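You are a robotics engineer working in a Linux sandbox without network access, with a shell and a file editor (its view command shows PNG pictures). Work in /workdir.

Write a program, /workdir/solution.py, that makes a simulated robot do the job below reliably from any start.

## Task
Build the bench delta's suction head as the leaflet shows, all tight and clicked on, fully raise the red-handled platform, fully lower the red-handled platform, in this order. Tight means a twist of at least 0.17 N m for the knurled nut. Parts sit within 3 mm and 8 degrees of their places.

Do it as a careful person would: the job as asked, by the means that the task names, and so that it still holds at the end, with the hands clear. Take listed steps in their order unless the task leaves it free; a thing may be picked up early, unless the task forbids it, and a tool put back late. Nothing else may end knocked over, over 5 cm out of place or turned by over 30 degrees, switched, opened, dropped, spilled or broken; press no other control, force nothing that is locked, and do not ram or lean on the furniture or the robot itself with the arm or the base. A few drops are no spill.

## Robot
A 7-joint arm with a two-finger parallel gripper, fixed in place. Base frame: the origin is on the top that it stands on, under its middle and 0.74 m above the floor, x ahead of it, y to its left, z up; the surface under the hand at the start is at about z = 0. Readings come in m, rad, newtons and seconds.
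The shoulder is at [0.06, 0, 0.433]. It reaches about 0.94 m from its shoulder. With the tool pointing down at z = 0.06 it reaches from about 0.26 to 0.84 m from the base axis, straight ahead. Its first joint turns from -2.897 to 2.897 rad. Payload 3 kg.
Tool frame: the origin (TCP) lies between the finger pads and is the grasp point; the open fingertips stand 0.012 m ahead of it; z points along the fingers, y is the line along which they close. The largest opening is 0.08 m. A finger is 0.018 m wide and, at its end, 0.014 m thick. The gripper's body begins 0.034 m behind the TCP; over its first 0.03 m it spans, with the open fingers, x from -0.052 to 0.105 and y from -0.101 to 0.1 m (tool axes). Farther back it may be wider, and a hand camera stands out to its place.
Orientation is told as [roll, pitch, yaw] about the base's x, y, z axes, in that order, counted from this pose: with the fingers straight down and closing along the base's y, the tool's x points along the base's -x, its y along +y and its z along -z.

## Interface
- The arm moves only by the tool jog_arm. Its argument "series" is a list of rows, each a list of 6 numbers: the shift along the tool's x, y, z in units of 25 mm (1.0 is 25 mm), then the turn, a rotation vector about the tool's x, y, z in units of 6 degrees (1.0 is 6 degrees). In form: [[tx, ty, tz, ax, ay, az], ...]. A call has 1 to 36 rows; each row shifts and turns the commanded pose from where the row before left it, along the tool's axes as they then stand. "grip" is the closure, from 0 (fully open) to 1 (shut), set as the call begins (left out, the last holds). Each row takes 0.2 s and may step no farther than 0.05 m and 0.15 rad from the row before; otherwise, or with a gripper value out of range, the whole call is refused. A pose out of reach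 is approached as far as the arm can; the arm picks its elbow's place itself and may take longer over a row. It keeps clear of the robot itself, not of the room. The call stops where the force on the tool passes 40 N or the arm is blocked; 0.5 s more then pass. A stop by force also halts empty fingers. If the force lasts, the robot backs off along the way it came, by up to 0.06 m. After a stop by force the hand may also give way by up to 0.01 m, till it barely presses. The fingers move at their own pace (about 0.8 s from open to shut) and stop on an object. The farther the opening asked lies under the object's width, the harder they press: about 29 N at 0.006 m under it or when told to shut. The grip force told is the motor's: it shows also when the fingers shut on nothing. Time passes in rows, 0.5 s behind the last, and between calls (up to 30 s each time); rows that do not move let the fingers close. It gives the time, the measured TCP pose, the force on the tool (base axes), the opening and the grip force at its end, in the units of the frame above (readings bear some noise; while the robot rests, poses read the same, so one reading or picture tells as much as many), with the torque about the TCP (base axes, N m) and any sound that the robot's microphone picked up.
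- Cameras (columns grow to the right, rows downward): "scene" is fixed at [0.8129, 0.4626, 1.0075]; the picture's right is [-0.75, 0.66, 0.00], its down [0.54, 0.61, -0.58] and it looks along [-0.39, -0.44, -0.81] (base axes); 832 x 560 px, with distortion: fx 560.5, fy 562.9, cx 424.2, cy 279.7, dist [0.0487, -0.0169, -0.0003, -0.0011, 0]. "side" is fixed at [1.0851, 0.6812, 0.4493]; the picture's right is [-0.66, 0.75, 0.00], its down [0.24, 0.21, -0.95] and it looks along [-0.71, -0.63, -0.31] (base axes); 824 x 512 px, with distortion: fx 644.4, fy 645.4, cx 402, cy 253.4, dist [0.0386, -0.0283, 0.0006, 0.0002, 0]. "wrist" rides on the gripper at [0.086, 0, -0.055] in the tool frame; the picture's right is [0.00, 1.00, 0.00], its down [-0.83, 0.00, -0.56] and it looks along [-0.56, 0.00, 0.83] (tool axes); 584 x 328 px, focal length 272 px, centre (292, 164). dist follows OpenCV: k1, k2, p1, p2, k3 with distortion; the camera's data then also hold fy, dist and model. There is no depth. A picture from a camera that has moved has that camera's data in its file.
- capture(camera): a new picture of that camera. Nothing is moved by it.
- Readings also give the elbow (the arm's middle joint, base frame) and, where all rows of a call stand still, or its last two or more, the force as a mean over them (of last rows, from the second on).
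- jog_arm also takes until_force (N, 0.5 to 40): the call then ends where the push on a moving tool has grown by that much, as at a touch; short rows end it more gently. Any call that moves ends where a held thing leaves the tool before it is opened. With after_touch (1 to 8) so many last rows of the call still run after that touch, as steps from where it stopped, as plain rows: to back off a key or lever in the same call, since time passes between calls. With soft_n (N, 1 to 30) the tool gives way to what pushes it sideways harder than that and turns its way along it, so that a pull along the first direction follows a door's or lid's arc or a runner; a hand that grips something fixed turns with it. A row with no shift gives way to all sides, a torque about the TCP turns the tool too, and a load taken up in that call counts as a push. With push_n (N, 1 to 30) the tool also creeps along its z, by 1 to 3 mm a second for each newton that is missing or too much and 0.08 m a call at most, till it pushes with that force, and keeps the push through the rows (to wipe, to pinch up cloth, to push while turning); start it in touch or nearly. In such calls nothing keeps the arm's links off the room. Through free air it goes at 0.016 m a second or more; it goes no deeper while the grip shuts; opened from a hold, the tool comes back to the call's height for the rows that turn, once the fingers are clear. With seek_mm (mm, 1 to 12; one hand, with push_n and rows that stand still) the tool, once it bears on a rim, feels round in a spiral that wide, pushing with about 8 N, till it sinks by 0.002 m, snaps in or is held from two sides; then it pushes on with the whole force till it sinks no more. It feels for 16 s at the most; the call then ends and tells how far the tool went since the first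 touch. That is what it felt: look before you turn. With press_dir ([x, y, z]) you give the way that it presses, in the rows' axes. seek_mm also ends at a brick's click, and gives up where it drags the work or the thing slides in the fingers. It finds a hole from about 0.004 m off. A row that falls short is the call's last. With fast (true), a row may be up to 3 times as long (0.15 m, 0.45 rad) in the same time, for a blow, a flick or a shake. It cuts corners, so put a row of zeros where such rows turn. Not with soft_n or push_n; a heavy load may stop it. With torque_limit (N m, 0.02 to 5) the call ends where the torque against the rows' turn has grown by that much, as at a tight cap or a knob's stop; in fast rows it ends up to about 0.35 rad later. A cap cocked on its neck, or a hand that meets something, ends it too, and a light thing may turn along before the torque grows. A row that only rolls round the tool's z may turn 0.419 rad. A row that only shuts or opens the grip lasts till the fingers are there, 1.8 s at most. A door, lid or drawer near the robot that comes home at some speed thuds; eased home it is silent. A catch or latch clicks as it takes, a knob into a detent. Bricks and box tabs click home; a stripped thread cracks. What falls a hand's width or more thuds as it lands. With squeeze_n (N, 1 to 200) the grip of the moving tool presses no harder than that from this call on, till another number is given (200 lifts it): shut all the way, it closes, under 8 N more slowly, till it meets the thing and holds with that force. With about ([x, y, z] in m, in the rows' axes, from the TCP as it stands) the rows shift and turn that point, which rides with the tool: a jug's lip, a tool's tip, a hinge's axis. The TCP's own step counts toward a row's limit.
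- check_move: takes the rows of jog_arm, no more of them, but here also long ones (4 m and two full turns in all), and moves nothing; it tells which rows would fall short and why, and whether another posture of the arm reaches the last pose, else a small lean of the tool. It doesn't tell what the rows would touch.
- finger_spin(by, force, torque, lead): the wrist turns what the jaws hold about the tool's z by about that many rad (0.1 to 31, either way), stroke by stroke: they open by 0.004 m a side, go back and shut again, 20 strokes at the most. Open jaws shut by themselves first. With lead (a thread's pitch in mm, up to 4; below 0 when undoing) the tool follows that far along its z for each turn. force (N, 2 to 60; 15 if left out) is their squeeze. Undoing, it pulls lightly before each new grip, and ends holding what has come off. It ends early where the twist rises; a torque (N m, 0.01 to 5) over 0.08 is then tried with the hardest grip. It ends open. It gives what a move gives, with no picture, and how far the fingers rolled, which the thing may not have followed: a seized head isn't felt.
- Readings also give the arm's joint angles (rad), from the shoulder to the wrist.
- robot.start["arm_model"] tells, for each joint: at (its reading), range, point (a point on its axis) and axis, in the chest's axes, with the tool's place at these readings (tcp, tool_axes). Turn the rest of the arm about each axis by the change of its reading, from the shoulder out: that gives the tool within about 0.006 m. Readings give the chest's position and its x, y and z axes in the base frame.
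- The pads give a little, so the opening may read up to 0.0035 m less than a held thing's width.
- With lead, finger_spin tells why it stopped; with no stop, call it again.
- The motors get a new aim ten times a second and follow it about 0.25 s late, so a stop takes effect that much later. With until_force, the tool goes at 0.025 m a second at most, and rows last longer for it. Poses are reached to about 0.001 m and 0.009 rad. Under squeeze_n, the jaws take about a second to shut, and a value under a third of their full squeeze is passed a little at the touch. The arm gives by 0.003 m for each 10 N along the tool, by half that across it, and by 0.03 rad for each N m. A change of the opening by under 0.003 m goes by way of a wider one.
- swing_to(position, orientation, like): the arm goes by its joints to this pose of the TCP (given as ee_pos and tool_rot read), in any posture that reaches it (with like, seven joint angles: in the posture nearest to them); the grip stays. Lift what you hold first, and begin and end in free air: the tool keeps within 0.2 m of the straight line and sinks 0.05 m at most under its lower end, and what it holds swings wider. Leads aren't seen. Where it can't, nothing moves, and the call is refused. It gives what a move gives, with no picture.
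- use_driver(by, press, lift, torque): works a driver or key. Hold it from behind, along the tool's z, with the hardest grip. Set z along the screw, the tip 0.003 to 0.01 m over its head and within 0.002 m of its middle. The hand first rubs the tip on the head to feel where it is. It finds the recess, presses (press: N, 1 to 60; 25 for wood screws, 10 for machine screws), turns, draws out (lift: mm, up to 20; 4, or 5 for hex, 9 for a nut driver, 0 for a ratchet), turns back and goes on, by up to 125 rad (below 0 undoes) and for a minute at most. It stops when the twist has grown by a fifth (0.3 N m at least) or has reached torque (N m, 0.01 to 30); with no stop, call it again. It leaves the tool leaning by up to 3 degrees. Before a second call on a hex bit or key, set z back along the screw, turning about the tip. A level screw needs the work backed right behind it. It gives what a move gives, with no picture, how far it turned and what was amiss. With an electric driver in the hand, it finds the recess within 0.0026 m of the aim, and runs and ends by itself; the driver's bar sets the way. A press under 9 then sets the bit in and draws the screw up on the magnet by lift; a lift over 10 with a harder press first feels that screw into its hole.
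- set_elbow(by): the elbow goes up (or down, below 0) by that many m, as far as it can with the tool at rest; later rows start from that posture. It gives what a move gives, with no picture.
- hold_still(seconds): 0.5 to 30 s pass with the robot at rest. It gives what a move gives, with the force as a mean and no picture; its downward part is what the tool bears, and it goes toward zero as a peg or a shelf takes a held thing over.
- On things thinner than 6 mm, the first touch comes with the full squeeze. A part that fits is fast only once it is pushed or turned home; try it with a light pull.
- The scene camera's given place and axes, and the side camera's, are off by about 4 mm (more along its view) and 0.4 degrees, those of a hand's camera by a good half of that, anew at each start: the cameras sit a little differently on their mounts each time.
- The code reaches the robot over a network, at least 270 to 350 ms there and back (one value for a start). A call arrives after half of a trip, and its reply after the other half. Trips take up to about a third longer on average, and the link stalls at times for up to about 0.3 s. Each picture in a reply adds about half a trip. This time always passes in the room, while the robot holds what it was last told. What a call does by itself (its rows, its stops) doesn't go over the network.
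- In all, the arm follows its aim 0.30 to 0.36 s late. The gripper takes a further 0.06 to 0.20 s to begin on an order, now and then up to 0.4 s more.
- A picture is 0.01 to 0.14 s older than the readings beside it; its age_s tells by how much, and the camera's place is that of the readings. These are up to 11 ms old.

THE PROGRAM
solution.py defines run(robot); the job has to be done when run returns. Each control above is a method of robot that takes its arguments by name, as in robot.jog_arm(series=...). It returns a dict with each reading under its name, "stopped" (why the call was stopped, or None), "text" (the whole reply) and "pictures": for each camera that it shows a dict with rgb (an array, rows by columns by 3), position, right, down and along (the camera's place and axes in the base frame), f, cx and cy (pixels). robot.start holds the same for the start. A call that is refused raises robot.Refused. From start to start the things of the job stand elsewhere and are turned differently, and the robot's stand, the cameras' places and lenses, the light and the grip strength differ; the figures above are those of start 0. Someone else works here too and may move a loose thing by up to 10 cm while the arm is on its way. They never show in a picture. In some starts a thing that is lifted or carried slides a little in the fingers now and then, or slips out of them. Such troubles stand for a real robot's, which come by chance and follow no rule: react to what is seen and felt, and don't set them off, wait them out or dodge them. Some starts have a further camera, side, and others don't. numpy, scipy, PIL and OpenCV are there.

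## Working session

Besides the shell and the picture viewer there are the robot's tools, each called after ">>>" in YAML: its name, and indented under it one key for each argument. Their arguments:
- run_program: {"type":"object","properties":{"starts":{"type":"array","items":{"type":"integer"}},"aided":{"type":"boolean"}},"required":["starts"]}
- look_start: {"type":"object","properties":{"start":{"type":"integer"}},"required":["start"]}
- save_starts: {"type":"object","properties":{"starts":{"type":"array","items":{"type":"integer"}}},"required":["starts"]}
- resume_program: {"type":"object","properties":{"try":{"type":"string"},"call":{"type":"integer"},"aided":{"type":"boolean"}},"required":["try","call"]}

Start 0 reads:
time_s: 0.0
ee_pos: [0.2779, 0.3968, 0.4356]
tool_rot: [0.0, 0.0, 0.0]
wrist_force: [-0.3, -0.4, 0.1]
torque: [0.0, -0.05, -0.01]
finger_gap: 0.08
grip_force: 0.0
joint angles: [1.023, -0.286, 0.044, 2.37, 0.014, 1.058, 1.058]
elbow: [0.0495, -0.0042, 0.7601]
chest position: [0.0, 0.0001, 0.4329]
chest axes: [[1.0, -0.0002, 0.0], [0.0002, 1.0, 0.0], [0.0, 0.0, 1.0]]
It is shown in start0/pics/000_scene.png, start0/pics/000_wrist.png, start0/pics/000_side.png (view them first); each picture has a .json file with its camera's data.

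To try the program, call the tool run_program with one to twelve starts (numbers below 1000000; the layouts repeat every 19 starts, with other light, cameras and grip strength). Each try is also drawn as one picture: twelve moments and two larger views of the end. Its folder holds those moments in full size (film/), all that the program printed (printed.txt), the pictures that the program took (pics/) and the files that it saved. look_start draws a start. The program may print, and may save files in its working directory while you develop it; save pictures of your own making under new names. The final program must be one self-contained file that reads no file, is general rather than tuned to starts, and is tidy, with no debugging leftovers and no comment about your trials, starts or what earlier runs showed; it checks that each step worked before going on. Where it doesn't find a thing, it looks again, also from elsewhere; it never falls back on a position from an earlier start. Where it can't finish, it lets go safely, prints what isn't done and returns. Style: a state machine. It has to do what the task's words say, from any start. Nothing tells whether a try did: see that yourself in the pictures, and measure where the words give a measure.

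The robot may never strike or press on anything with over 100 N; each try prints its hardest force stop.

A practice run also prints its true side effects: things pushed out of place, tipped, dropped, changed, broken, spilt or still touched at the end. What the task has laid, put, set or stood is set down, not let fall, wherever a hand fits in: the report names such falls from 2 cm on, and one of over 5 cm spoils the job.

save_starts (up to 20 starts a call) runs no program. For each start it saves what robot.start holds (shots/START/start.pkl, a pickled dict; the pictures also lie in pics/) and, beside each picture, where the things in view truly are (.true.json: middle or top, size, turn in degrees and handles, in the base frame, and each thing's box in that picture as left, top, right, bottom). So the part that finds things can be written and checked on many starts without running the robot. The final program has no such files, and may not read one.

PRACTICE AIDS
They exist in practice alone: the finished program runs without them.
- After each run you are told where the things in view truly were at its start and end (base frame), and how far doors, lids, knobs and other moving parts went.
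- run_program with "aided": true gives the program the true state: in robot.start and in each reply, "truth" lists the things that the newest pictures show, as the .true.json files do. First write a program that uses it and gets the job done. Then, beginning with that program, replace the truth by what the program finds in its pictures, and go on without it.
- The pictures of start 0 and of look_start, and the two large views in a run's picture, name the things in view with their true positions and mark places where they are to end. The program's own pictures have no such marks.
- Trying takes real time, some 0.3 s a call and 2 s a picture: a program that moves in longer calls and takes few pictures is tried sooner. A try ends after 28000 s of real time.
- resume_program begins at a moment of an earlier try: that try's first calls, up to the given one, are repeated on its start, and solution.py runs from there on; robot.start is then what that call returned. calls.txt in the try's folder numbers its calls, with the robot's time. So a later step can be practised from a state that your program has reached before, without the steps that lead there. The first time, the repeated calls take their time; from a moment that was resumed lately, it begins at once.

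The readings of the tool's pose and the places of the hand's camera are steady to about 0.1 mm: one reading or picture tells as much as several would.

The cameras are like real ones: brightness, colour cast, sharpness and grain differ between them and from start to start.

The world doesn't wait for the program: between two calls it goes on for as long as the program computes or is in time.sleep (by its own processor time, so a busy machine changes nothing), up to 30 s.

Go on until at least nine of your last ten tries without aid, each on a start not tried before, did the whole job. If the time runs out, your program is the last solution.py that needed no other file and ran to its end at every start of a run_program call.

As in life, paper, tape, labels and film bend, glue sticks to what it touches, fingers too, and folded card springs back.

```bash
cd /workdir; ls -laR . | head -50; cat start0/pics/*.json; nproc; python3 -V; pip list 2>/dev/null
```

```text
.:
total 16
drwxr-xr-x  4 agent agent 4096 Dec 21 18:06 .
drwxr-xr-x 22 root  root  4096 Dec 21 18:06 ..
drwxr-xr-x  2 agent agent 4096 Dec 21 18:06 pics
drwxr-xr-x  3 agent agent 4096 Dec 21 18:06 start0

./pics:
total 8
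drwxr-xr-x 2 agent agent 4096 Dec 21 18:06 .
drwxr-xr-x 4 agent agent 4096 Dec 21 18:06 ..

./start0:
total 12
drwxr-xr-x 3 agent agent 4096 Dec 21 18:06 .
drwxr-xr-x 4 agent agent 4096 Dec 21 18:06 ..
drwxr-xr-x 2 agent agent 4096 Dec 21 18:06 pics

./start0/pics:
total 1408
drwxr-xr-x 2 agent agent   4096 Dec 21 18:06 .
drwxr-xr-x 3 agent agent   4096 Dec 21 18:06 ..
-rw-r--r-- 1 agent agent    278 Jan  1  1970 000_scene.json
-rw-r--r-- 1 agent agent 623657 Jan  1  1970 000_scene.png
-rw-r--r-- 1 agent agent    276 Jan  1  1970 000_side.json
-rw-r--r-- 1 agent agent 532815 Jan  1  1970 000_side.png
-rw-r--r-- 1 agent agent    195 Jan  1  1970 000_wrist.json
-rw-r--r-- 1 agent agent 254989 Jan  1  1970 000_wrist.png
{"position": [0.8129, 0.4626, 1.0075], "right": [-0.7511, 0.6602, 0.0], "down": [0.5359, 0.6096, -0.5841], "along": [-0.3856, -0.4387, -0.8117], "f": 560.5, "cx": 424.2, "cy": 279.7, "fy": 562.9, "dist": [0.0487, -0.0169, -0.0003, -0.0011, 0], "model": "radial", "age_s": 0.041}{"position": [1.0851, 0.6812, 0.4493], "right": [-0.6599, 0.7514, 0.0], "down": [0.2356, 0.2069, -0.9496], "along": [-0.7135, -0.6266, -0.3135], "f": 644.4, "cx": 402.0, "cy": 253.4, "fy": 645.4, "dist": [0.0386, -0.0283, 0.0006, 0.0002, 0], "model": "radial", "age_s": 0.032}{"position": [0.1917, 0.3965, 0.4898], "right": [0.0018, 1.0, -0.001], "down": [0.8262, -0.001, 0.5635], "along": [0.5635, -0.0018, -0.8262], "f": 271.8, "cx": 292.0, "cy": 164.0, "age_s": 0.027}2
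Python 3.13.15
```

View /workdir/start0/pics/000_scene.png

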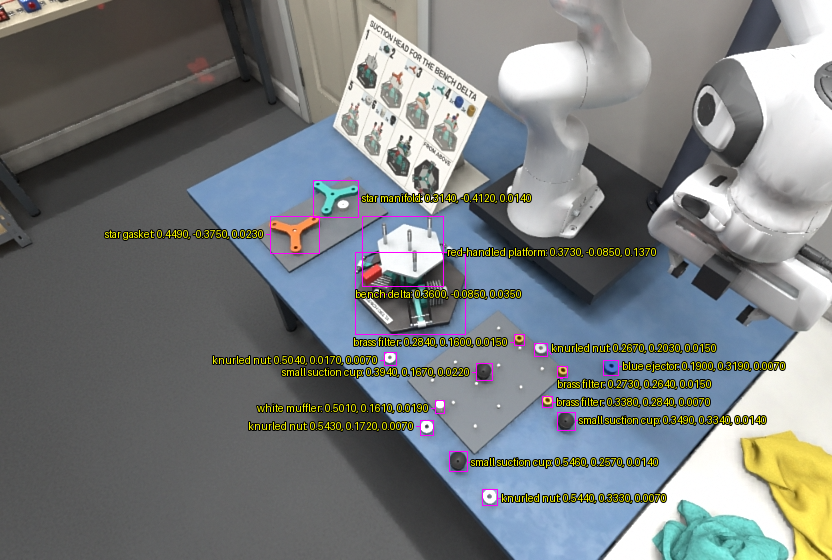

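View /workdir/start0/pics/000_wrist.png

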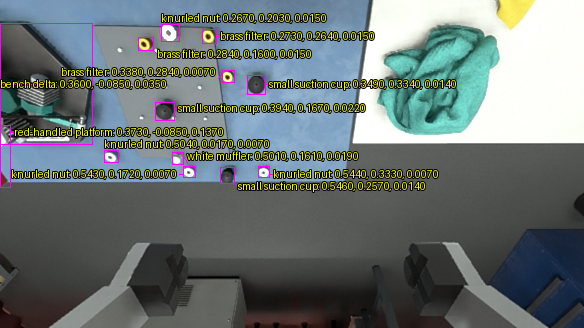

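View /workdir/start0/pics/000_side.png

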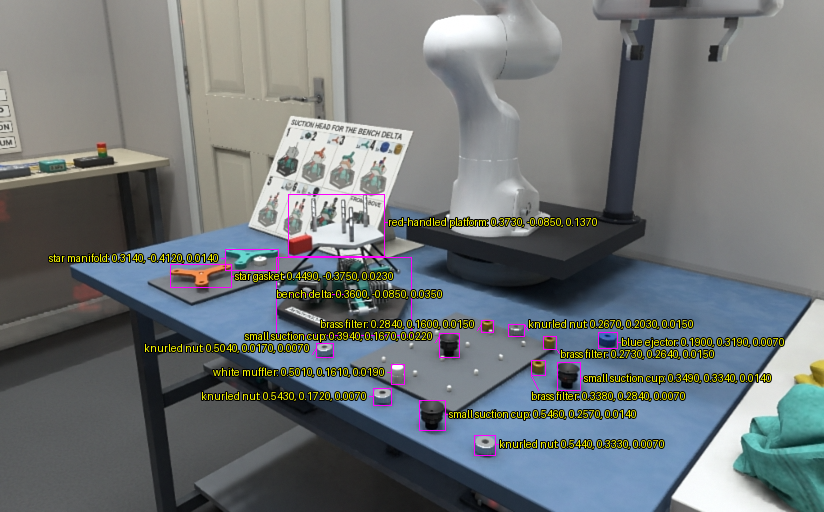

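>>> save_starts:
  starts: [0,1,2,3,4,5,6,7,8,9,10,11,12,13,14,15,16,17,18]

```text
shots/0: start.pkl, pics/000_scene.true.json, pics/000_wrist.true.json, pics/000_side.true.json
shots/1: start.pkl, pics/000_scene.true.json, pics/000_wrist.true.json, pics/000_side.true.json
shots/2: start.pkl, pics/000_scene.true.json, pics/000_wrist.true.json, pics/000_side.true.json
shots/3: start.pkl, pics/000_scene.true.json, pics/000_wrist.true.json, pics/000_side.true.json
shots/4: start.pkl, pics/000_scene.true.json, pics/000_wrist.true.json, pics/000_side.true.json
shots/5: start.pkl, pics/000_scene.true.json, pics/000_wrist.true.json, pics/000_side.true.json
shots/6: start.pkl, pics/000_scene.true.json, pics/000_wrist.true.json, pics/000_side.true.json
shots/7: start.pkl, pics/000_scene.true.json, pics/000_wrist.true.json, pics/000_side.true.json
shots/8: start.pkl, pics/000_scene.true.json, pics/000_wrist.true.json, pics/000_side.true.json
shots/9: start.pkl, pics/000_scene.true.json, pics/000_wrist.true.json, pics/000_side.true.json
shots/10: start.pkl, pics/000_scene.true.json, pics/000_wrist.true.json, pics/000_side.true.json
shots/11: start.pkl, pics/000_scene.true.json, pics/000_wrist.true.json, pics/000_side.true.json
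shots/12: start.pkl, pics/000_scene.true.json, pics/000_wrist.true.json, pics/000_side.true.json
shots/13: start.pkl, pics/000_scene.true.json, pics/000_wrist.true.json, pics/000_side.true.json
shots/14: start.pkl, pics/000_scene.true.json, pics/000_wrist.true.json, pics/000_side.true.json
shots/15: start.pkl, pics/000_scene.true.json, pics/000_wrist.true.json, pics/000_side.true.json
shots/16: start.pkl, pics/000_scene.true.json, pics/000_wrist.true.json, pics/000_side.true.json
shots/17: start.pkl, pics/000_scene.true.json, pics/000_wrist.true.json, pics/000_side.true.json
shots/18: start.pkl, pics/000_scene.true.json, pics/000_wrist.true.json, pics/000_side.true.json
```

```bash
cd /workdir; ls -R shots | head -40; cat shots/0/pics/*scene*.true.json; python3 -c "
import pickle
d=pickle.load(open('shots/0/start.pkl','rb'))
for k,v in d.items():
    if k!='pictures': print(k,v)
    else:
        for c,p in v.items(): print(c,{a:(b if a!='rgb' else b.shape) for a,b in p.items()})
import cv2,scipy,numpy,PIL; print(cv2.__version__,scipy.__version__,numpy.__version__,PIL.__version__)
"; free -g
```

```text
shots:
0
1
10
11
12
13
14
15
16
17
18
2
3
4
5
6
7
8
9

shots/0:
pics
start.pkl

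shots/0/pics:
000_scene.json
000_scene.png
000_scene.true.json
000_side.json
000_side.png
000_side.true.json
000_wrist.json
000_wrist.png
000_wrist.true.json

shots/1:
pics
start.pkl

{"time_s": 0.0, "things": [{"name": "bench delta", "centre": [0.36, -0.085, 0.035], "size": [0.242, 0.211, 0.069], "yaw": 90.0, "tilt": 0, "foot_top_z": [0.0, 0.069], "box": [355, 252, 465, 334]}, {"name": "star gasket", "centre": [0.449, -0.375, 0.023], "size": [0.113, 0.102, 0.005], "yaw": 89.0, "tilt": 0, "foot_top_z": [0.02, 0.025], "box": [270, 216, 319, 253]}, {"name": "star manifold", "centre": [0.314, -0.412, 0.014], "size": [0.113, 0.102, 0.012], "yaw": 68.0, "tilt": 0, "foot_top_z": [0.008, 0.02], "box": [313, 180, 358, 217]}, {"name": "brass filter", "centre": [0.284, 0.16, 0.015], "size": [0.018, 0.018, 0.014], "yaw": 33.0, "tilt": 0, "foot_top_z": [0.008, 0.022], "box": [514, 334, 524, 345]}, {"name": "brass filter", "centre": [0.338, 0.284, 0.007], "size": [0.018, 0.018, 0.014], "yaw": -101.0, "tilt": 0, "foot_top_z": [0.0, 0.014], "box": [542, 396, 552, 407]}, {"name": "brass filter", "centre": [0.273, 0.264, 0.015], "size": [0.018, 0.018, 0.014], "yaw": -37.0, "tilt": 0, "foot_top_z": [0.008, 0.022], "box": [557, 366, 567, 377]}, {"name": "blue ejector", "centre": [0.19, 0.319, 0.007], "size": [0.027, 0.027, 0.014], "yaw": -118.0, "tilt": 0, "foot_top_z": [0.0, 0.014], "box": [603, 360, 618, 375]}, {"name": "knurled nut", "centre": [0.504, 0.017, 0.007], "size": [0.024, 0.024, 0.013], "yaw": -147.0, "tilt": 0, "foot_top_z": [0.0, 0.013], "box": [384, 352, 396, 365]}, {"name": "knurled nut", "centre": [0.544, 0.333, 0.007], "size": [0.024, 0.024, 0.013], "yaw": -57.0, "tilt": 0, "foot_top_z": [0.0, 0.013], "box": [482, 489, 497, 505]}, {"name": "knurled nut", "centre": [0.267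, 0.203, 0.015], "size": [0.024, 0.024, 0.013], "yaw": 126.0, "tilt": 0, "foot_top_z": [0.008, 0.021], "box": [534, 343, 547, 356]}, {"name": "knurled nut", "centre": [0.543, 0.172, 0.007], "size": [0.024, 0.024, 0.013], "yaw": -101.0, "tilt": 0, "foot_top_z": [0.0, 0.013], "box": [420, 420, 433, 435]}, {"name": "small suction cup", "centre": [0.546, 0.257, 0.014], "size": [0.03, 0.029, 0.028], "yaw": 3.0, "tilt": 0, "foot_top_z": [0.0, 0.029], "box": [449, 451, 467, 471]}, {"name": "small suction cup", "centre": [0.394, 0.167, 0.022], "size": [0.03, 0.029, 0.028], "yaw": 32.0, "tilt": 0, "foot_top_z": [0.008, 0.037], "box": [476, 363, 492, 380]}, {"name": "small suction cup", "centre": [0.349, 0.334, 0.014], "size": [0.03, 0.029, 0.028], "yaw": -5.0, "tilt": 0, "foot_top_z": [0.0, 0.029], "box": [557, 412, 575, 430]}, {"name": "white muffler", "centre": [0.501, 0.161, 0.019], "size": [0.016, 0.016, 0.022], "yaw": 149.0, "tilt": 0, "foot_top_z": [0.008, 0.03], "box": [435, 400, 444, 413]}, {"name": "red-handled platform", "centre": [0.373, -0.085, 0.137], "handles": [[0.456, -0.085, 0.142]], "moves": "slides", "axis": [0.0, 0.0, 1.0], "now": 0.0001, "shut_open": [0.0, 0.06], "box": [362, 216, 443, 286]}]}stopped None
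text time_s: 0.0
ee_pos: [0.2779, 0.3968, 0.4356]
tool_rot: [0.0, 0.0, 0.0]
wrist_force: [-0.3, -0.4, 0.1]
torque: [0.0, -0.05, -0.01]
finger_gap: 0.08
grip_force: 0.0
joint angles: [1.023, -0.286, 0.044, 2.37, 0.014, 1.058, 1.058]
elbow: [0.0495, -0.0042, 0.7601]
chest position: [0.0, 0.0001, 0.4329]
chest axes: [[1.0, -0.0002, 0.0], [0.0002, 1.0, 0.0], [0.0, 0.0, 1.0]]
time_s 0.0
ee_pos [0.2779, 0.3968, 0.4356]
tool_rot [0.0, 0.0, 0.0]
wrist_force [-0.3, -0.4, 0.1]
torque [0.0, -0.05, -0.01]
finger_gap 0.08
grip_force 0.0
joint angles [1.023, -0.286, 0.044, 2.37, 0.014, 1.058, 1.058]
elbow [0.0495, -0.0042, 0.7601]
chest position [0.0, 0.0001, 0.4329]
chest axes [[1.0, -0.0002, 0.0], [0.0002, 1.0, 0.0], [0.0, 0.0, 1.0]]
scene {'position': array([0.8129, 0.4626, 1.0075]), 'right': array([-0.7511,  0.6602,  0.    ]), 'down': array([ 0.5359,  0.6096, -0.5841]), 'along': array([-0.3856, -0.4387, -0.8117]), 'f': 560.5, 'cx': 424.2, 'cy': 279.7, 'fy': 562.9, 'dist': array([ 0.0487, -0.0169, -0.0003, -0.0011,  0.    ]), 'model': 'radial', 'age_s': 0.041, 'rgb': (560, 832, 3)}
wrist {'position': array([0.1917, 0.3965, 0.4898]), 'right': array([ 0.0018,  1.    , -0.001 ]), 'down': array([ 0.8262, -0.001 ,  0.5635]), 'along': array([ 0.5635, -0.0018, -0.8262]), 'f': 271.8, 'cx': 292.0, 'cy': 164.0, 'age_s': 0.027, 'rgb': (328, 584, 3)}
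side {'position': array([1.0851, 0.6812, 0.4493]), 'right': array([-0.6599,  0.7514,  0.    ]), 'down': array([ 0.2356,  0.2069, -0.9496]), 'along': array([-0.7135, -0.6266, -0.3135]), 'f': 644.4, 'cx': 402.0, 'cy': 253.4, 'fy': 645.4, 'dist': array([ 0.0386, -0.0283,  0.0006,  0.0002,  0.    ]), 'model': 'radial', 'age_s': 0.032, 'rgb': (512, 824, 3)}
arm_model {'at': [1.02276, -0.28641, 0.04294, 2.37068, 0.01396, 1.05732, 1.05732], 'range': [[-2.86234, 2.86234], [-1.72788, 1.72788], [-2.86234, 2.86234], [0.10472, 3.03687], [-2.86234, 2.86234], [-0.57596, 3.12414], [-3.64774, 2.07694]], 'point': [[0.06, 0.0, 0.0], [0.06, 0.0, 0.0], [0.0135, -0.0762, 0.3032], [0.0516, -0.0069, 0.3264], [0.2349, 0.3203, 0.2097], [0.2349, 0.3203, 0.2097], [0.2781, 0.3969, 0.1027]], 'axis': [[0.0, 0.0, 1.0], [-0.8535, 0.521, 0.0], [-0.1472, -0.2412, 0.9592], [-0.8743, 0.4853, -0.0122], [0.428, 0.7586, -0.4913], [-0.871, 0.4914, 0.0001], [-0.0001, 0.0, -1.0]], 'slides': [False, False, False, False, False, False, False], 'tcp': [0.2781, 0.3969, 0.0027], 'tool_axes': [[-1.0, 0.0002, 0.0001], [0.0002, 1.0, 0.0], [-0.0001, 0.0, -1.0]]}
4.12.0 1.16.1 2.3.5 12.3.0
               total        used        free      shared  buff/cache   available
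Mem:               3           0           3           0           0           3
Swap:              0           0           0
```

```bash
cd /workdir; mkdir -p v; python3 -c "
import pickle,json,numpy as np,cv2
ims=[]
for s in range(19):
    d=pickle.load(open(f'shots/{s}/start.pkl','rb'))
    print(s,d['ee_pos'],d['tool_rot'],{c:(p['rgb'].shape,np.round(p['position'],2).tolist(),p['f']) for c,p in d['pictures'].items()})
    im=cv2.resize(d['pictures']['scene']['rgb'],(640,430))
    cv2.putText(im,str(s),(10,30),0,1,(255,255,0),2)
    ims.append(im[...,::-1])
ims.append(ims[0]*0)
for k in range(0,19,6):
    a=(ims[k:k+6]+[ims[-1]]*6)[:6]
    cv2.imwrite(f'v/m{k//6}.png',np.vstack([np.hstack(a[:3]),np.hstack(a[3:])]))
for s in range(19):
    t=json.load(open(f'shots/{s}/pics/000_scene.true.json'))['things']
    print(s)
    for x in t: print('   ',x['name'],x['centre'],x.get('size'),x.get('yaw'),x.get('tilt'),x.get('handles',''),x.get('now',''),x.get('shut_open',''))
" > v/all.txt; head -110 v/all.txt
```

```text
0 [0.2779, 0.3968, 0.4356] [0.0, 0.0, 0.0] {'scene': ((560, 832, 3), [0.81, 0.46, 1.01], 560.5), 'wrist': ((328, 584, 3), [0.19, 0.4, 0.49], 271.8), 'side': ((512, 824, 3), [1.09, 0.68, 0.45], 644.4)}
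1 [0.4226, -0.2924, 0.3469] [0.0, 0.0, 0.0] {'scene': ((560, 832, 3), [0.75, 0.55, 0.91], 581.5), 'wrist': ((328, 584, 3), [0.34, -0.29, 0.4], 271.8), 'side': ((512, 824, 3), [1.05, 0.66, 0.38], 689.6)}
2 [0.4369, -0.1531, 0.4216] [0.0, 0.0, 0.0] {'scene': ((560, 832, 3), [1.1, 0.58, 1.07], 752.5), 'wrist': ((328, 584, 3), [0.35, -0.15, 0.48], 271.8), 'side': ((512, 824, 3), [0.99, 0.58, 0.43], 689.6)}
3 [0.4205, -0.0036, 0.4002] [0.0, 0.0, 0.0] {'scene': ((560, 832, 3), [0.98, 0.41, 0.8], 681.8), 'wrist': ((328, 584, 3), [0.34, -0.0, 0.45], 271.8), 'side': ((512, 824, 3), [1.07, -0.9, 0.57], 689.6)}
4 [0.4703, 0.3037, 0.3465] [0.0, 0.0, 0.0] {'scene': ((560, 832, 3), [0.65, -0.69, 0.96], 692.8), 'wrist': ((328, 584, 3), [0.38, 0.3, 0.4], 271.8), 'side': ((512, 824, 3), [1.2, -0.59, 0.58], 689.6)}
5 [0.4687, 0.0312, 0.3501] [0.0, 0.0, 0.0] {'scene': ((560, 832, 3), [0.52, 1.0, 0.71], 700.8), 'wrist': ((328, 584, 3), [0.38, 0.03, 0.4], 271.8), 'side': ((512, 824, 3), [1.6, -0.4, 0.74], 689.6)}
6 [-0.021, 0.4228, 0.4063] [0.0, 0.0, 0.0] {'scene': ((560, 832, 3), [-0.11, 0.88, 0.94], 671.0), 'wrist': ((328, 584, 3), [-0.11, 0.42, 0.46], 271.8), 'side': ((512, 824, 3), [-0.66, 1.17, 0.55], 689.6)}
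7 [0.4537, 0.1835, 0.3661] [0.0, 0.0, 0.0] {'scene': ((560, 832, 3), [0.1, 1.41, 0.9], 752.5), 'wrist': ((328, 584, 3), [0.37, 0.18, 0.42], 271.8), 'side': ((512, 824, 3), [1.29, -0.07, 0.38], 689.6)}
8 [0.3461, 0.3261, 0.3642] [0.0, 0.0, 0.002] {'scene': ((560, 832, 3), [1.14, -0.02, 0.93], 646.2), 'wrist': ((328, 584, 3), [0.26, 0.33, 0.42], 271.8), 'side': ((512, 824, 3), [0.11, 0.97, 0.57], 572.5)}
9 [0.36, -0.3253, 0.4324] [0.0, 0.0, 0.0] {'scene': ((560, 832, 3), [0.74, 0.38, 0.99], 594.1), 'wrist': ((328, 584, 3), [0.27, -0.32, 0.49], 271.8), 'side': ((512, 824, 3), [0.99, 0.59, 0.48], 675.1)}
10 [0.465, -0.1378, 0.3592] [0.0, 0.0, 0.0] {'scene': ((560, 832, 3), [0.73, -0.81, 1.02], 729.1), 'wrist': ((328, 584, 3), [0.38, -0.14, 0.41], 271.8), 'side': ((512, 824, 3), [1.14, 0.92, 0.48], 689.6)}
11 [0.3932, 0.2842, 0.3607] [0.0, 0.0, 0.0] {'scene': ((560, 832, 3), [0.4, 0.92, 0.76], 675.4), 'wrist': ((328, 584, 3), [0.31, 0.28, 0.41], 271.8), 'side': ((512, 824, 3), [1.6, -0.12, 0.55], 663.0)}
12 [0.3495, -0.366, 0.3444] [0.0, 0.0, 0.0] {'scene': ((560, 832, 3), [0.36, -1.26, 1.2], 752.5), 'wrist': ((328, 584, 3), [0.26, -0.37, 0.4], 271.8), 'side': ((512, 824, 3), [0.53, -1.27, 0.49], 633.5)}
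13 [0.4176, -0.2472, 0.3571] [0.0, 0.0, 0.0] {'scene': ((560, 832, 3), [-0.15, -1.24, 0.7], 669.0), 'wrist': ((328, 584, 3), [0.33, -0.25, 0.41], 271.8), 'side': ((512, 824, 3), [1.41, -0.38, 0.67], 689.6)}
14 [0.2253, 0.4167, 0.3669] [0.0, 0.0, 0.0] {'scene': ((560, 832, 3), [1.14, 0.69, 0.89], 726.3), 'wrist': ((328, 584, 3), [0.14, 0.42, 0.42], 271.8), 'side': ((512, 824, 3), [-0.27, 1.08, 0.53], 689.6)}
15 [0.3602, -0.2345, 0.4217] [0.0, 0.0, 0.0] {'scene': ((560, 832, 3), [0.92, 0.52, 0.72], 654.1), 'wrist': ((328, 584, 3), [0.27, -0.23, 0.48], 271.8), 'side': ((512, 824, 3), [1.1, -0.86, 0.43], 689.6)}
16 [0.1737, 0.3664, 0.3775] [0.0, 0.0, 0.0] {'scene': ((560, 832, 3), [0.26, 1.25, 0.94], 752.5), 'wrist': ((328, 584, 3), [0.09, 0.37, 0.43], 271.8), 'side': ((512, 824, 3), [1.42, -0.32, 0.4], 689.6)}
17 [0.4184, -0.2452, 0.4089] [0.0, 0.0, 0.0] {'scene': ((560, 832, 3), [0.07, -1.19, 0.93], 732.8), 'wrist': ((328, 584, 3), [0.33, -0.25, 0.46], 271.8), 'side': ((512, 824, 3), [1.12, -0.41, 0.36], 689.6)}
18 [0.4192, -0.1724, 0.3671] [0.0, 0.0, 0.0] {'scene': ((560, 832, 3), [0.89, -0.85, 0.78], 727.5), 'wrist': ((328, 584, 3), [0.33, -0.17, 0.42], 271.8), 'side': ((512, 824, 3), [0.77, 0.72, 0.56], 642.9)}
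0
    bench delta [0.36, -0.085, 0.035] [0.242, 0.211, 0.069] 90.0 0   
    star gasket [0.449, -0.375, 0.023] [0.113, 0.102, 0.005] 89.0 0   
    star manifold [0.314, -0.412, 0.014] [0.113, 0.102, 0.012] 68.0 0   
    brass filter [0.284, 0.16, 0.015] [0.018, 0.018, 0.014] 33.0 0   
    brass filter [0.338, 0.284, 0.007] [0.018, 0.018, 0.014] -101.0 0   
    brass filter [0.273, 0.264, 0.015] [0.018, 0.018, 0.014] -37.0 0   
    blue ejector [0.19, 0.319, 0.007] [0.027, 0.027, 0.014] -118.0 0   
    knurled nut [0.504, 0.017, 0.007] [0.024, 0.024, 0.013] -147.0 0   
    knurled nut [0.544, 0.333, 0.007] [0.024, 0.024, 0.013] -57.0 0   
    knurled nut [0.267, 0.203, 0.015] [0.024, 0.024, 0.013] 126.0 0   
    knurled nut [0.543, 0.172, 0.007] [0.024, 0.024, 0.013] -101.0 0   
    small suction cup [0.546, 0.257, 0.014] [0.03, 0.029, 0.028] 3.0 0   
    small suction cup [0.394, 0.167, 0.022] [0.03, 0.029, 0.028] 32.0 0   
    small suction cup [0.349, 0.334, 0.014] [0.03, 0.029, 0.028] -5.0 0   
    white muffler [0.501, 0.161, 0.019] [0.016, 0.016, 0.022] 149.0 0   
    red-handled platform [0.373, -0.085, 0.137] None None None [[0.456, -0.085, 0.142]] 0.0001 [0.0, 0.06]
1
    bench delta [0.31, -0.135, 0.035] [0.242, 0.211, 0.069] 90.0 0   
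    star gasket [0.42, -0.377, 0.023] [0.113, 0.102, 0.005] 89.0 0   
    star manifold [0.285, -0.374, 0.026] [0.113, 0.102, 0.012] 89.0 0   
    brass filter [0.5, 0.162, 0.007] [0.018, 0.018, 0.014] 110.0 0   
    brass filter [0.373, 0.137, 0.015] [0.018, 0.018, 0.014] 169.0 0   
    brass filter [0.253, 0.214, 0.015] [0.018, 0.018, 0.014] 25.0 0   
    blue ejector [0.214, 0.288, 0.007] [0.027, 0.027, 0.014] -142.0 0   
    knurled nut [0.362, 0.205, 0.015] [0.024, 0.024, 0.013] -106.0 0   
    knurled nut [0.303, 0.293, 0.007] [0.024, 0.024, 0.013] 65.0 0   
    knurled nut [0.481, 0.286, 0.007] [0.024, 0.024, 0.013] -168.0 0   
    knurled nut [0.508, 0.115, 0.007] [0.024, 0.024, 0.013] -39.0 0   
    small suction cup [0.363, 0.278, 0.014] [0.03, 0.029, 0.028] 62.0 0   
    small suction cup [0.387, 0.075, 0.022] [0.03, 0.029, 0.028] 59.0 0   
    small suction cup [0.306, 0.076, 0.022] [0.03, 0.029, 0.028] -94.0 0   
    white muffler [0.25, 0.094, 0.019] [0.016, 0.016, 0.022] -76.0 0   
    red-handled platform [0.323, -0.135, 0.137] None None None [[0.406, -0.135, 0.142]] 0.0001 [0.0, 0.06]
2
    bench delta [0.31, -0.185, 0.035] [0.242, 0.211, 0.069] 90.0 0   
    star gasket [0.387, -0.482, 0.023] [0.113, 0.102, 0.005] 80.0 0   
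    star manifold [0.254, -0.458, 0.026] [0.113, 0.102, 0.012] 80.0 0   
    brass filter [0.24, 0.238, 0.007] [0.018, 0.018, 0.014] 46.0 0   
    brass filter [0.24, 0.178, 0.008] [0.018, 0.018, 0.014] -15.0 90   
    brass filter [0.464, -0.088, 0.007] [0.018, 0.018, 0.014] 146.0 0   
    blue ejector [0.435, -0.018, 0.015] [0.027, 0.027, 0.014] -14.0 0   
    knurled nut [0.265, 0.007, 0.015] [0.024, 0.024, 0.013] -28.0 0   
    knurled nut [0.212, 0.0, 0.015] [0.024, 0.024, 0.013] -171.0 0   
    knurled nut [0.319, 0.219, 0.007] [0.024, 0.024, 0.013] 107.0 0   
    knurled nut [0.496, -0.029, 0.007] [0.024, 0.024, 0.013] 8.0 0   
    small suction cup [0.354, 0.094, 0.022] [0.03, 0.029, 0.028] -84.0 0   
    small suction cup [0.377, 0.215, 0.014] [0.03, 0.029, 0.028] -124.0 0   
    small suction cup [0.342, 0.028, 0.022] [0.03, 0.029, 0.028] 154.0 0   
    white muffler [0.431, 0.178, 0.011] [0.016, 0.016, 0.022] 36.0 0   
    red-handled platform [0.323, -0.185, 0.137] None None None [[0.406, -0.185, 0.142]] 0.0001 [0.0, 0.06]
3
    bench delta [0.459, -0.231, 0.035] [0.242, 0.211, 0.069] 10.0 0   
    star gasket [0.427, -0.49, 0.023] [0.113, 0.102, 0.005] 95.0 0   
    star manifold [0.307, -0.565, 0.014] [0.113, 0.102, 0.012] -83.0 0   
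    brass filter [0.282, -0.048, 0.015] [0.018, 0.018, 0.014] -142.0 0   
    brass filter [0.503, 0.171, 0.007] [0.018, 0.018, 0.014] -179.0 0   
    brass filter [0.5, 0.052, 0.015] [0.018, 0.018, 0.014] 4.0 0   
    blue ejector [0.31, 0.11, 0.015] [0.027, 0.027, 0.014] -136.0 0   
    knurled nut [0.419, -0.02, 0.015] [0.024, 0.024, 0.013] 153.0 0   
    knurled nut [0.27, -0.146, 0.007] [0.024, 0.024, 0.013] 43.0 0   
    knurled nut [0.36, -0.035, 0.015] [0.024, 0.024, 0.013] -90.0 0   
    knurled nut [0.551, 0.004, 0.007] [0.024, 0.024, 0.013] 82.0 0   
    small suction cup [0.313, 0.217, 0.014] [0.03, 0.029, 0.028] 59.0 0   
    small suction cup [0.456, 0.188, 0.014] [0.03, 0.029, 0.028] -156.0 0   
    small suction cup [0.487, -0.049, 0.022] [0.03, 0.029, 0.028] 105.0 0   
    white muffler [0.465, 0.13, 0.011] [0.016, 0.016, 0.022] -25.0 0   
    red-handled platform [0.461, -0.244, 0.137] None None None [[0.475, -0.326, 0.142]] 0.0004 [0.0, 0.06]
4
    bench delta [0.36, -0.085, 0.035] [0.242, 0.211, 0.069] 90.0 0   
    star gasket [0.427, -0.354, 0.023] [0.113, 0.102, 0.005] 83.0 0   
    star manifold [0.293, -0.337, 0.026] [0.113, 0.102, 0.012] 83.0 0   
    brass filter [0.516, -0.018, 0.007] [0.018, 0.018, 0.014] -55.0 0   
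    brass filter [0.568, 0.023, 0.007] [0.018, 0.018, 0.014] -166.0 0   
    brass filter [0.523, 0.101, 0.007] [0.018, 0.018, 0.014] 127.0 0   
    blue ejector [0.541, 0.152, 0.007] [0.027, 0.027, 0.014] -7.0 0   
    knurled nut [0.477, 0.199, 0.015] [0.024, 0.024, 0.013] -97.0 0   
    knurled nut [0.5, 0.32, 0.007] [0.024, 0.024, 0.013] 36.0 0   
    knurled nut [0.378, 0.166, 0.015] [0.024, 0.024, 0.013] 78.0 0   
    knurled nut [0.258, 0.214, 0.015] [0.024, 0.024, 0.013] 104.0 0   
    small suction cup [0.363, 0.309, 0.014] [0.03, 0.029, 0.028] 172.0 0   
    small suction cup [0.183, 0.208, 0.014] [0.03, 0.029, 0.028] 173.0 0   
    small suction cup [0.402, 0.219, 0.022] [0.03, 0.029, 0.028] 114.0 0   
    white muffler [0.54, 0.256, 0.011] [0.016, 0.016, 0.022] 5.0 0   
    red-handled platform [0.373, -0.085, 0.137] None None None [[0.456, -0.085, 0.142]] 0.0001 [0.0, 0.06]
5
    bench delta [0.456, 0.053, 0.035] [0.242, 0.211, 0.069] 135.0 0   
    star gasket [0.712, -0.051, 0.023] [0.113, 0.102, 0.005] 144.0 0   
    star manifold [0.633, -0.16, 0.026] [0.113, 0.102, 0.012] 144.0 0   
    brass filter [0.22, 0.355, 0.007] [0.018, 0.018, 0.014] 40.0 0   
    brass filter [0.225, 0.124, 0.008] [0.018, 0.018, 0.014] -49.0 90   
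```

View /workdir/v/m0.png

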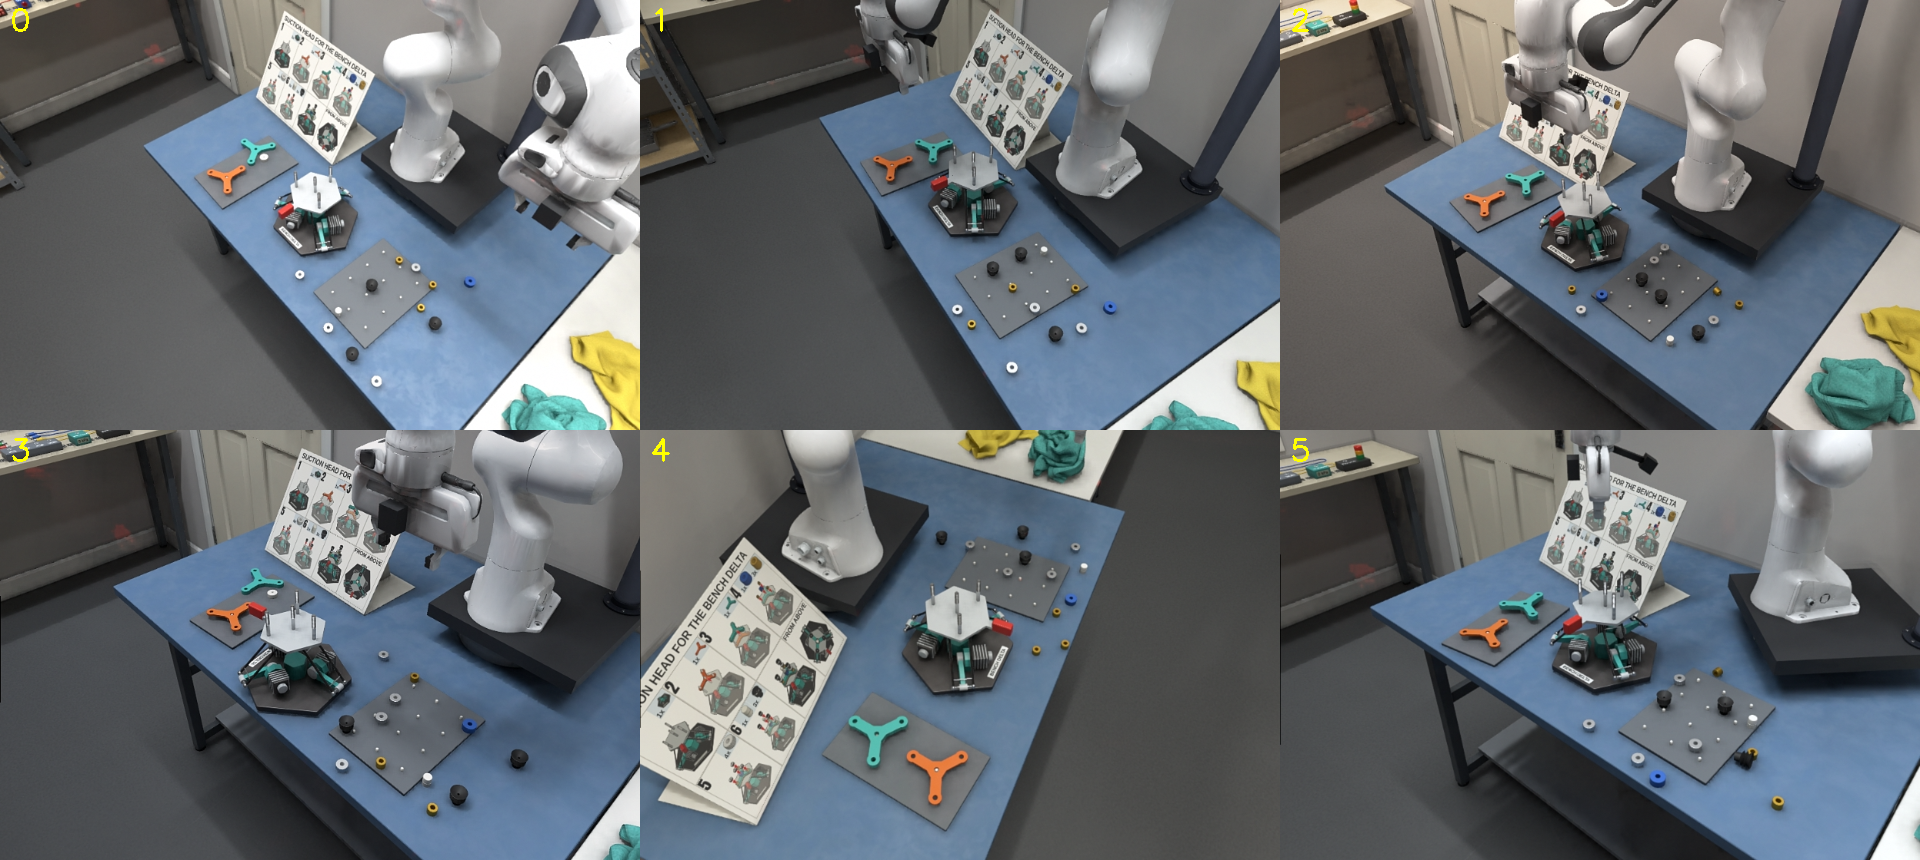

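```bash
cd /workdir; python3 -c "
import json,numpy as np
for s in range(19):
    T={}
    for c in ['scene','side','wrist']:
        for x in json.load(open(f'shots/{s}/pics/000_{c}.true.json'))['things']:
            T[(x['name'],tuple(x['centre']))]=x
    t=list(T.values())
    d=[x for x in t if x['name']=='bench delta'][0]; p=[x for x in t if 'platform' in x['name']][0]
    h=np.array(p['handles'][0])-d['centre']
    r=[np.hypot(*x['centre'][:2]) for x in t]
    print(s,len(t),'delta',d['centre'],d['yaw'],'handle',round(np.degrees(np.arctan2(h[1],h[0]))),p['now'],'r %.2f..%.2f'%(min(r),max(r)))
    for x in t:
        if 'star' in x['name']: print('      ',x['name'],x['centre'],x['yaw'],x['tilt'])
    for x in t:
        if x.get('tilt'): print('     TILT',x['name'],x['centre'],x['size'],x['yaw'],x['tilt'],x['foot_top_z'])
    print('      ',sorted(set((x['name'],tuple(x.get('size',()))) for x in t)-{('knurled nut',(0.024,0.024,0.013)),('brass filter',(0.018,0.018,0.014)),('blue ejector',(0.027,0.027,0.014)),('small suction cup',(0.03,0.029,0.028)),('white muffler',(0.016,0.016,0.022)),('star gasket',(0.113,0.102,0.005)),('star manifold',(0.113,0.102,0.012)),('bench delta',(0.242,0.211,0.069)),('red-handled platform',())}))
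"
```

```text
0 16 delta [0.36, -0.085, 0.035] 90.0 handle 0 0.0001 r 0.33..0.64
       star gasket [0.449, -0.375, 0.023] 89.0 0
       star manifold [0.314, -0.412, 0.014] 68.0 0
       []
1 16 delta [0.31, -0.135, 0.035] 90.0 handle 0 0.0001 r 0.27..0.56
       star gasket [0.42, -0.377, 0.023] 89.0 0
       star manifold [0.285, -0.374, 0.026] 89.0 0
       []
2 16 delta [0.31, -0.185, 0.035] 90.0 handle 0 0.0001 r 0.21..0.62
       star gasket [0.387, -0.482, 0.023] 80.0 0
       star manifold [0.254, -0.458, 0.026] 80.0 0
     TILT brass filter [0.24, 0.178, 0.008] [0.018, 0.018, 0.014] -15.0 90 [-0.003, 0.02]
       []
3 16 delta [0.459, -0.231, 0.035] 10.0 handle -80 0.0004 r 0.29..0.65
       star gasket [0.427, -0.49, 0.023] 95.0 0
       star manifold [0.307, -0.565, 0.014] -83.0 0
       []
4 16 delta [0.36, -0.085, 0.035] 90.0 handle 0 0.0001 r 0.28..0.60
       star gasket [0.427, -0.354, 0.023] 83.0 0
       star manifold [0.293, -0.337, 0.026] 83.0 0
       []
5 16 delta [0.456, 0.053, 0.035] 135.0 handle 45 0.0001 r 0.26..0.71
       star gasket [0.712, -0.051, 0.023] 144.0 0
       star manifold [0.633, -0.16, 0.026] 144.0 0
     TILT brass filter [0.225, 0.124, 0.008] [0.018, 0.018, 0.014] -49.0 90 [-0.003, 0.02]
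     TILT small suction cup [0.24, 0.369, 0.013] [0.03, 0.029, 0.028] -136.0 84 [-0.007, 0.034]
       []
6 16 delta [0.45, 0.366, 0.035] 79.0 handle -11 0.0004 r 0.27..0.80
       star gasket [0.692, 0.396, 0.023] 174.0 0
       star manifold [0.763, 0.246, 0.014] -133.0 0
     TILT knurled nut [0.273, 0.466, 0.011] [0.024, 0.024, 0.013] 123.0 46 [-0.004, 0.025]
     TILT white muffler [0.233, 0.196, 0.008] [0.016, 0.016, 0.022] 5.0 92 [-0.003, 0.019]
       []
7 16 delta [0.315, 0.195, 0.035] 135.0 handle 45 0.0001 r 0.33..0.61
       star gasket [0.587, 0.07, 0.023] 130.0 0
       star manifold [0.483, -0.017, 0.026] 130.0 0
     TILT brass filter [0.008, 0.34, 0.008] [0.018, 0.018, 0.014] 129.0 90 [-0.003, 0.02]
       []
8 16 delta [0.456, 0.053, 0.035] 135.0 handle 45 0.0001 r 0.33..0.69
       star gasket [0.674, -0.073, 0.023] 144.0 0
       star manifold [0.648, -0.24, 0.014] -145.0 0
       []
9 16 delta [0.26, -0.185, 0.035] 90.0 handle 0 0.0001 r 0.26..0.54
       star gasket [0.327, -0.431, 0.023] 103.0 0
       star manifold [0.195, -0.461, 0.026] 103.0 0
       []
10 16 delta [0.36, -0.235, 0.035] 90.0 handle 0 0.0001 r 0.28..0.67
       star gasket [0.444, -0.508, 0.023] 98.0 0
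       star manifold [0.279, -0.515, 0.014] -174.0 0
       []
11 16 delta [0.527, -0.017, 0.035] 135.0 handle 45 0.0001 r 0.26..0.77
       star gasket [0.758, -0.146, 0.023] 139.0 0
       star manifold [0.699, -0.297, 0.014] -47.0 0
     TILT knurled nut [0.478, 0.26, 0.011] [0.024, 0.024, 0.013] -146.0 46 [-0.004, 0.025]
       []
12 16 delta [0.392, -0.265, 0.035] -45.0 handle -135 0.0001 r 0.24..0.88
       star gasket [0.172, -0.174, 0.023] -44.0 0
       star manifold [0.287, -0.063, 0.014] 48.0 0
       []
13 16 delta [0.096, -0.452, 0.035] 50.0 handle -40 0.0004 r 0.28..0.65
       star gasket [-0.08, -0.65, 0.023] 52.0 0
       star manifold [-0.187, -0.567, 0.026] 52.0 0
       []
14 16 delta [0.435, 0.31, 0.035] -180.0 handle 90 0.0001 r 0.29..0.81
       star gasket [0.702, 0.411, 0.023] -175.0 0
       star manifold [0.715, 0.277, 0.026] -175.0 0
       []
15 16 delta [0.31, -0.185, 0.035] 90.0 handle 0 0.0001 r 0.22..0.60
       star gasket [0.378, -0.452, 0.023] 96.0 0
       star manifold [0.26, -0.542, 0.014] 8.0 10
     TILT star manifold [0.26, -0.542, 0.014] [0.113, 0.102, 0.012] 8.0 10 [0.0, 0.029]
       []
16 16 delta [0.456, 0.053, 0.035] 135.0 handle 45 0.0001 r 0.26..0.71
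       star gasket [0.703, -0.093, 0.023] 135.0 0
       star manifold [0.607, -0.188, 0.026] 135.0 0
     TILT brass filter [0.196, 0.167, 0.011] [0.018, 0.018, 0.014] -140.0 32 [0.0, 0.022]
       []
17 16 delta [0.053, -0.385, 0.035] 45.0 handle -45 0.0001 r 0.27..0.62
       star gasket [-0.084, -0.615, 0.023] 62.0 0
       star manifold [-0.203, -0.55, 0.026] 62.0 0
       []
18 16 delta [0.36, -0.185, 0.035] 90.0 handle 0 0.0001 r 0.38..0.64
       star gasket [0.43, -0.474, 0.023] 85.0 0
       star manifold [0.296, -0.461, 0.026] 85.0 0
     TILT knurled nut [0.491, 0.18, 0.01] [0.024, 0.024, 0.013] 168.0 31 [-0.004, 0.023]
       []
```

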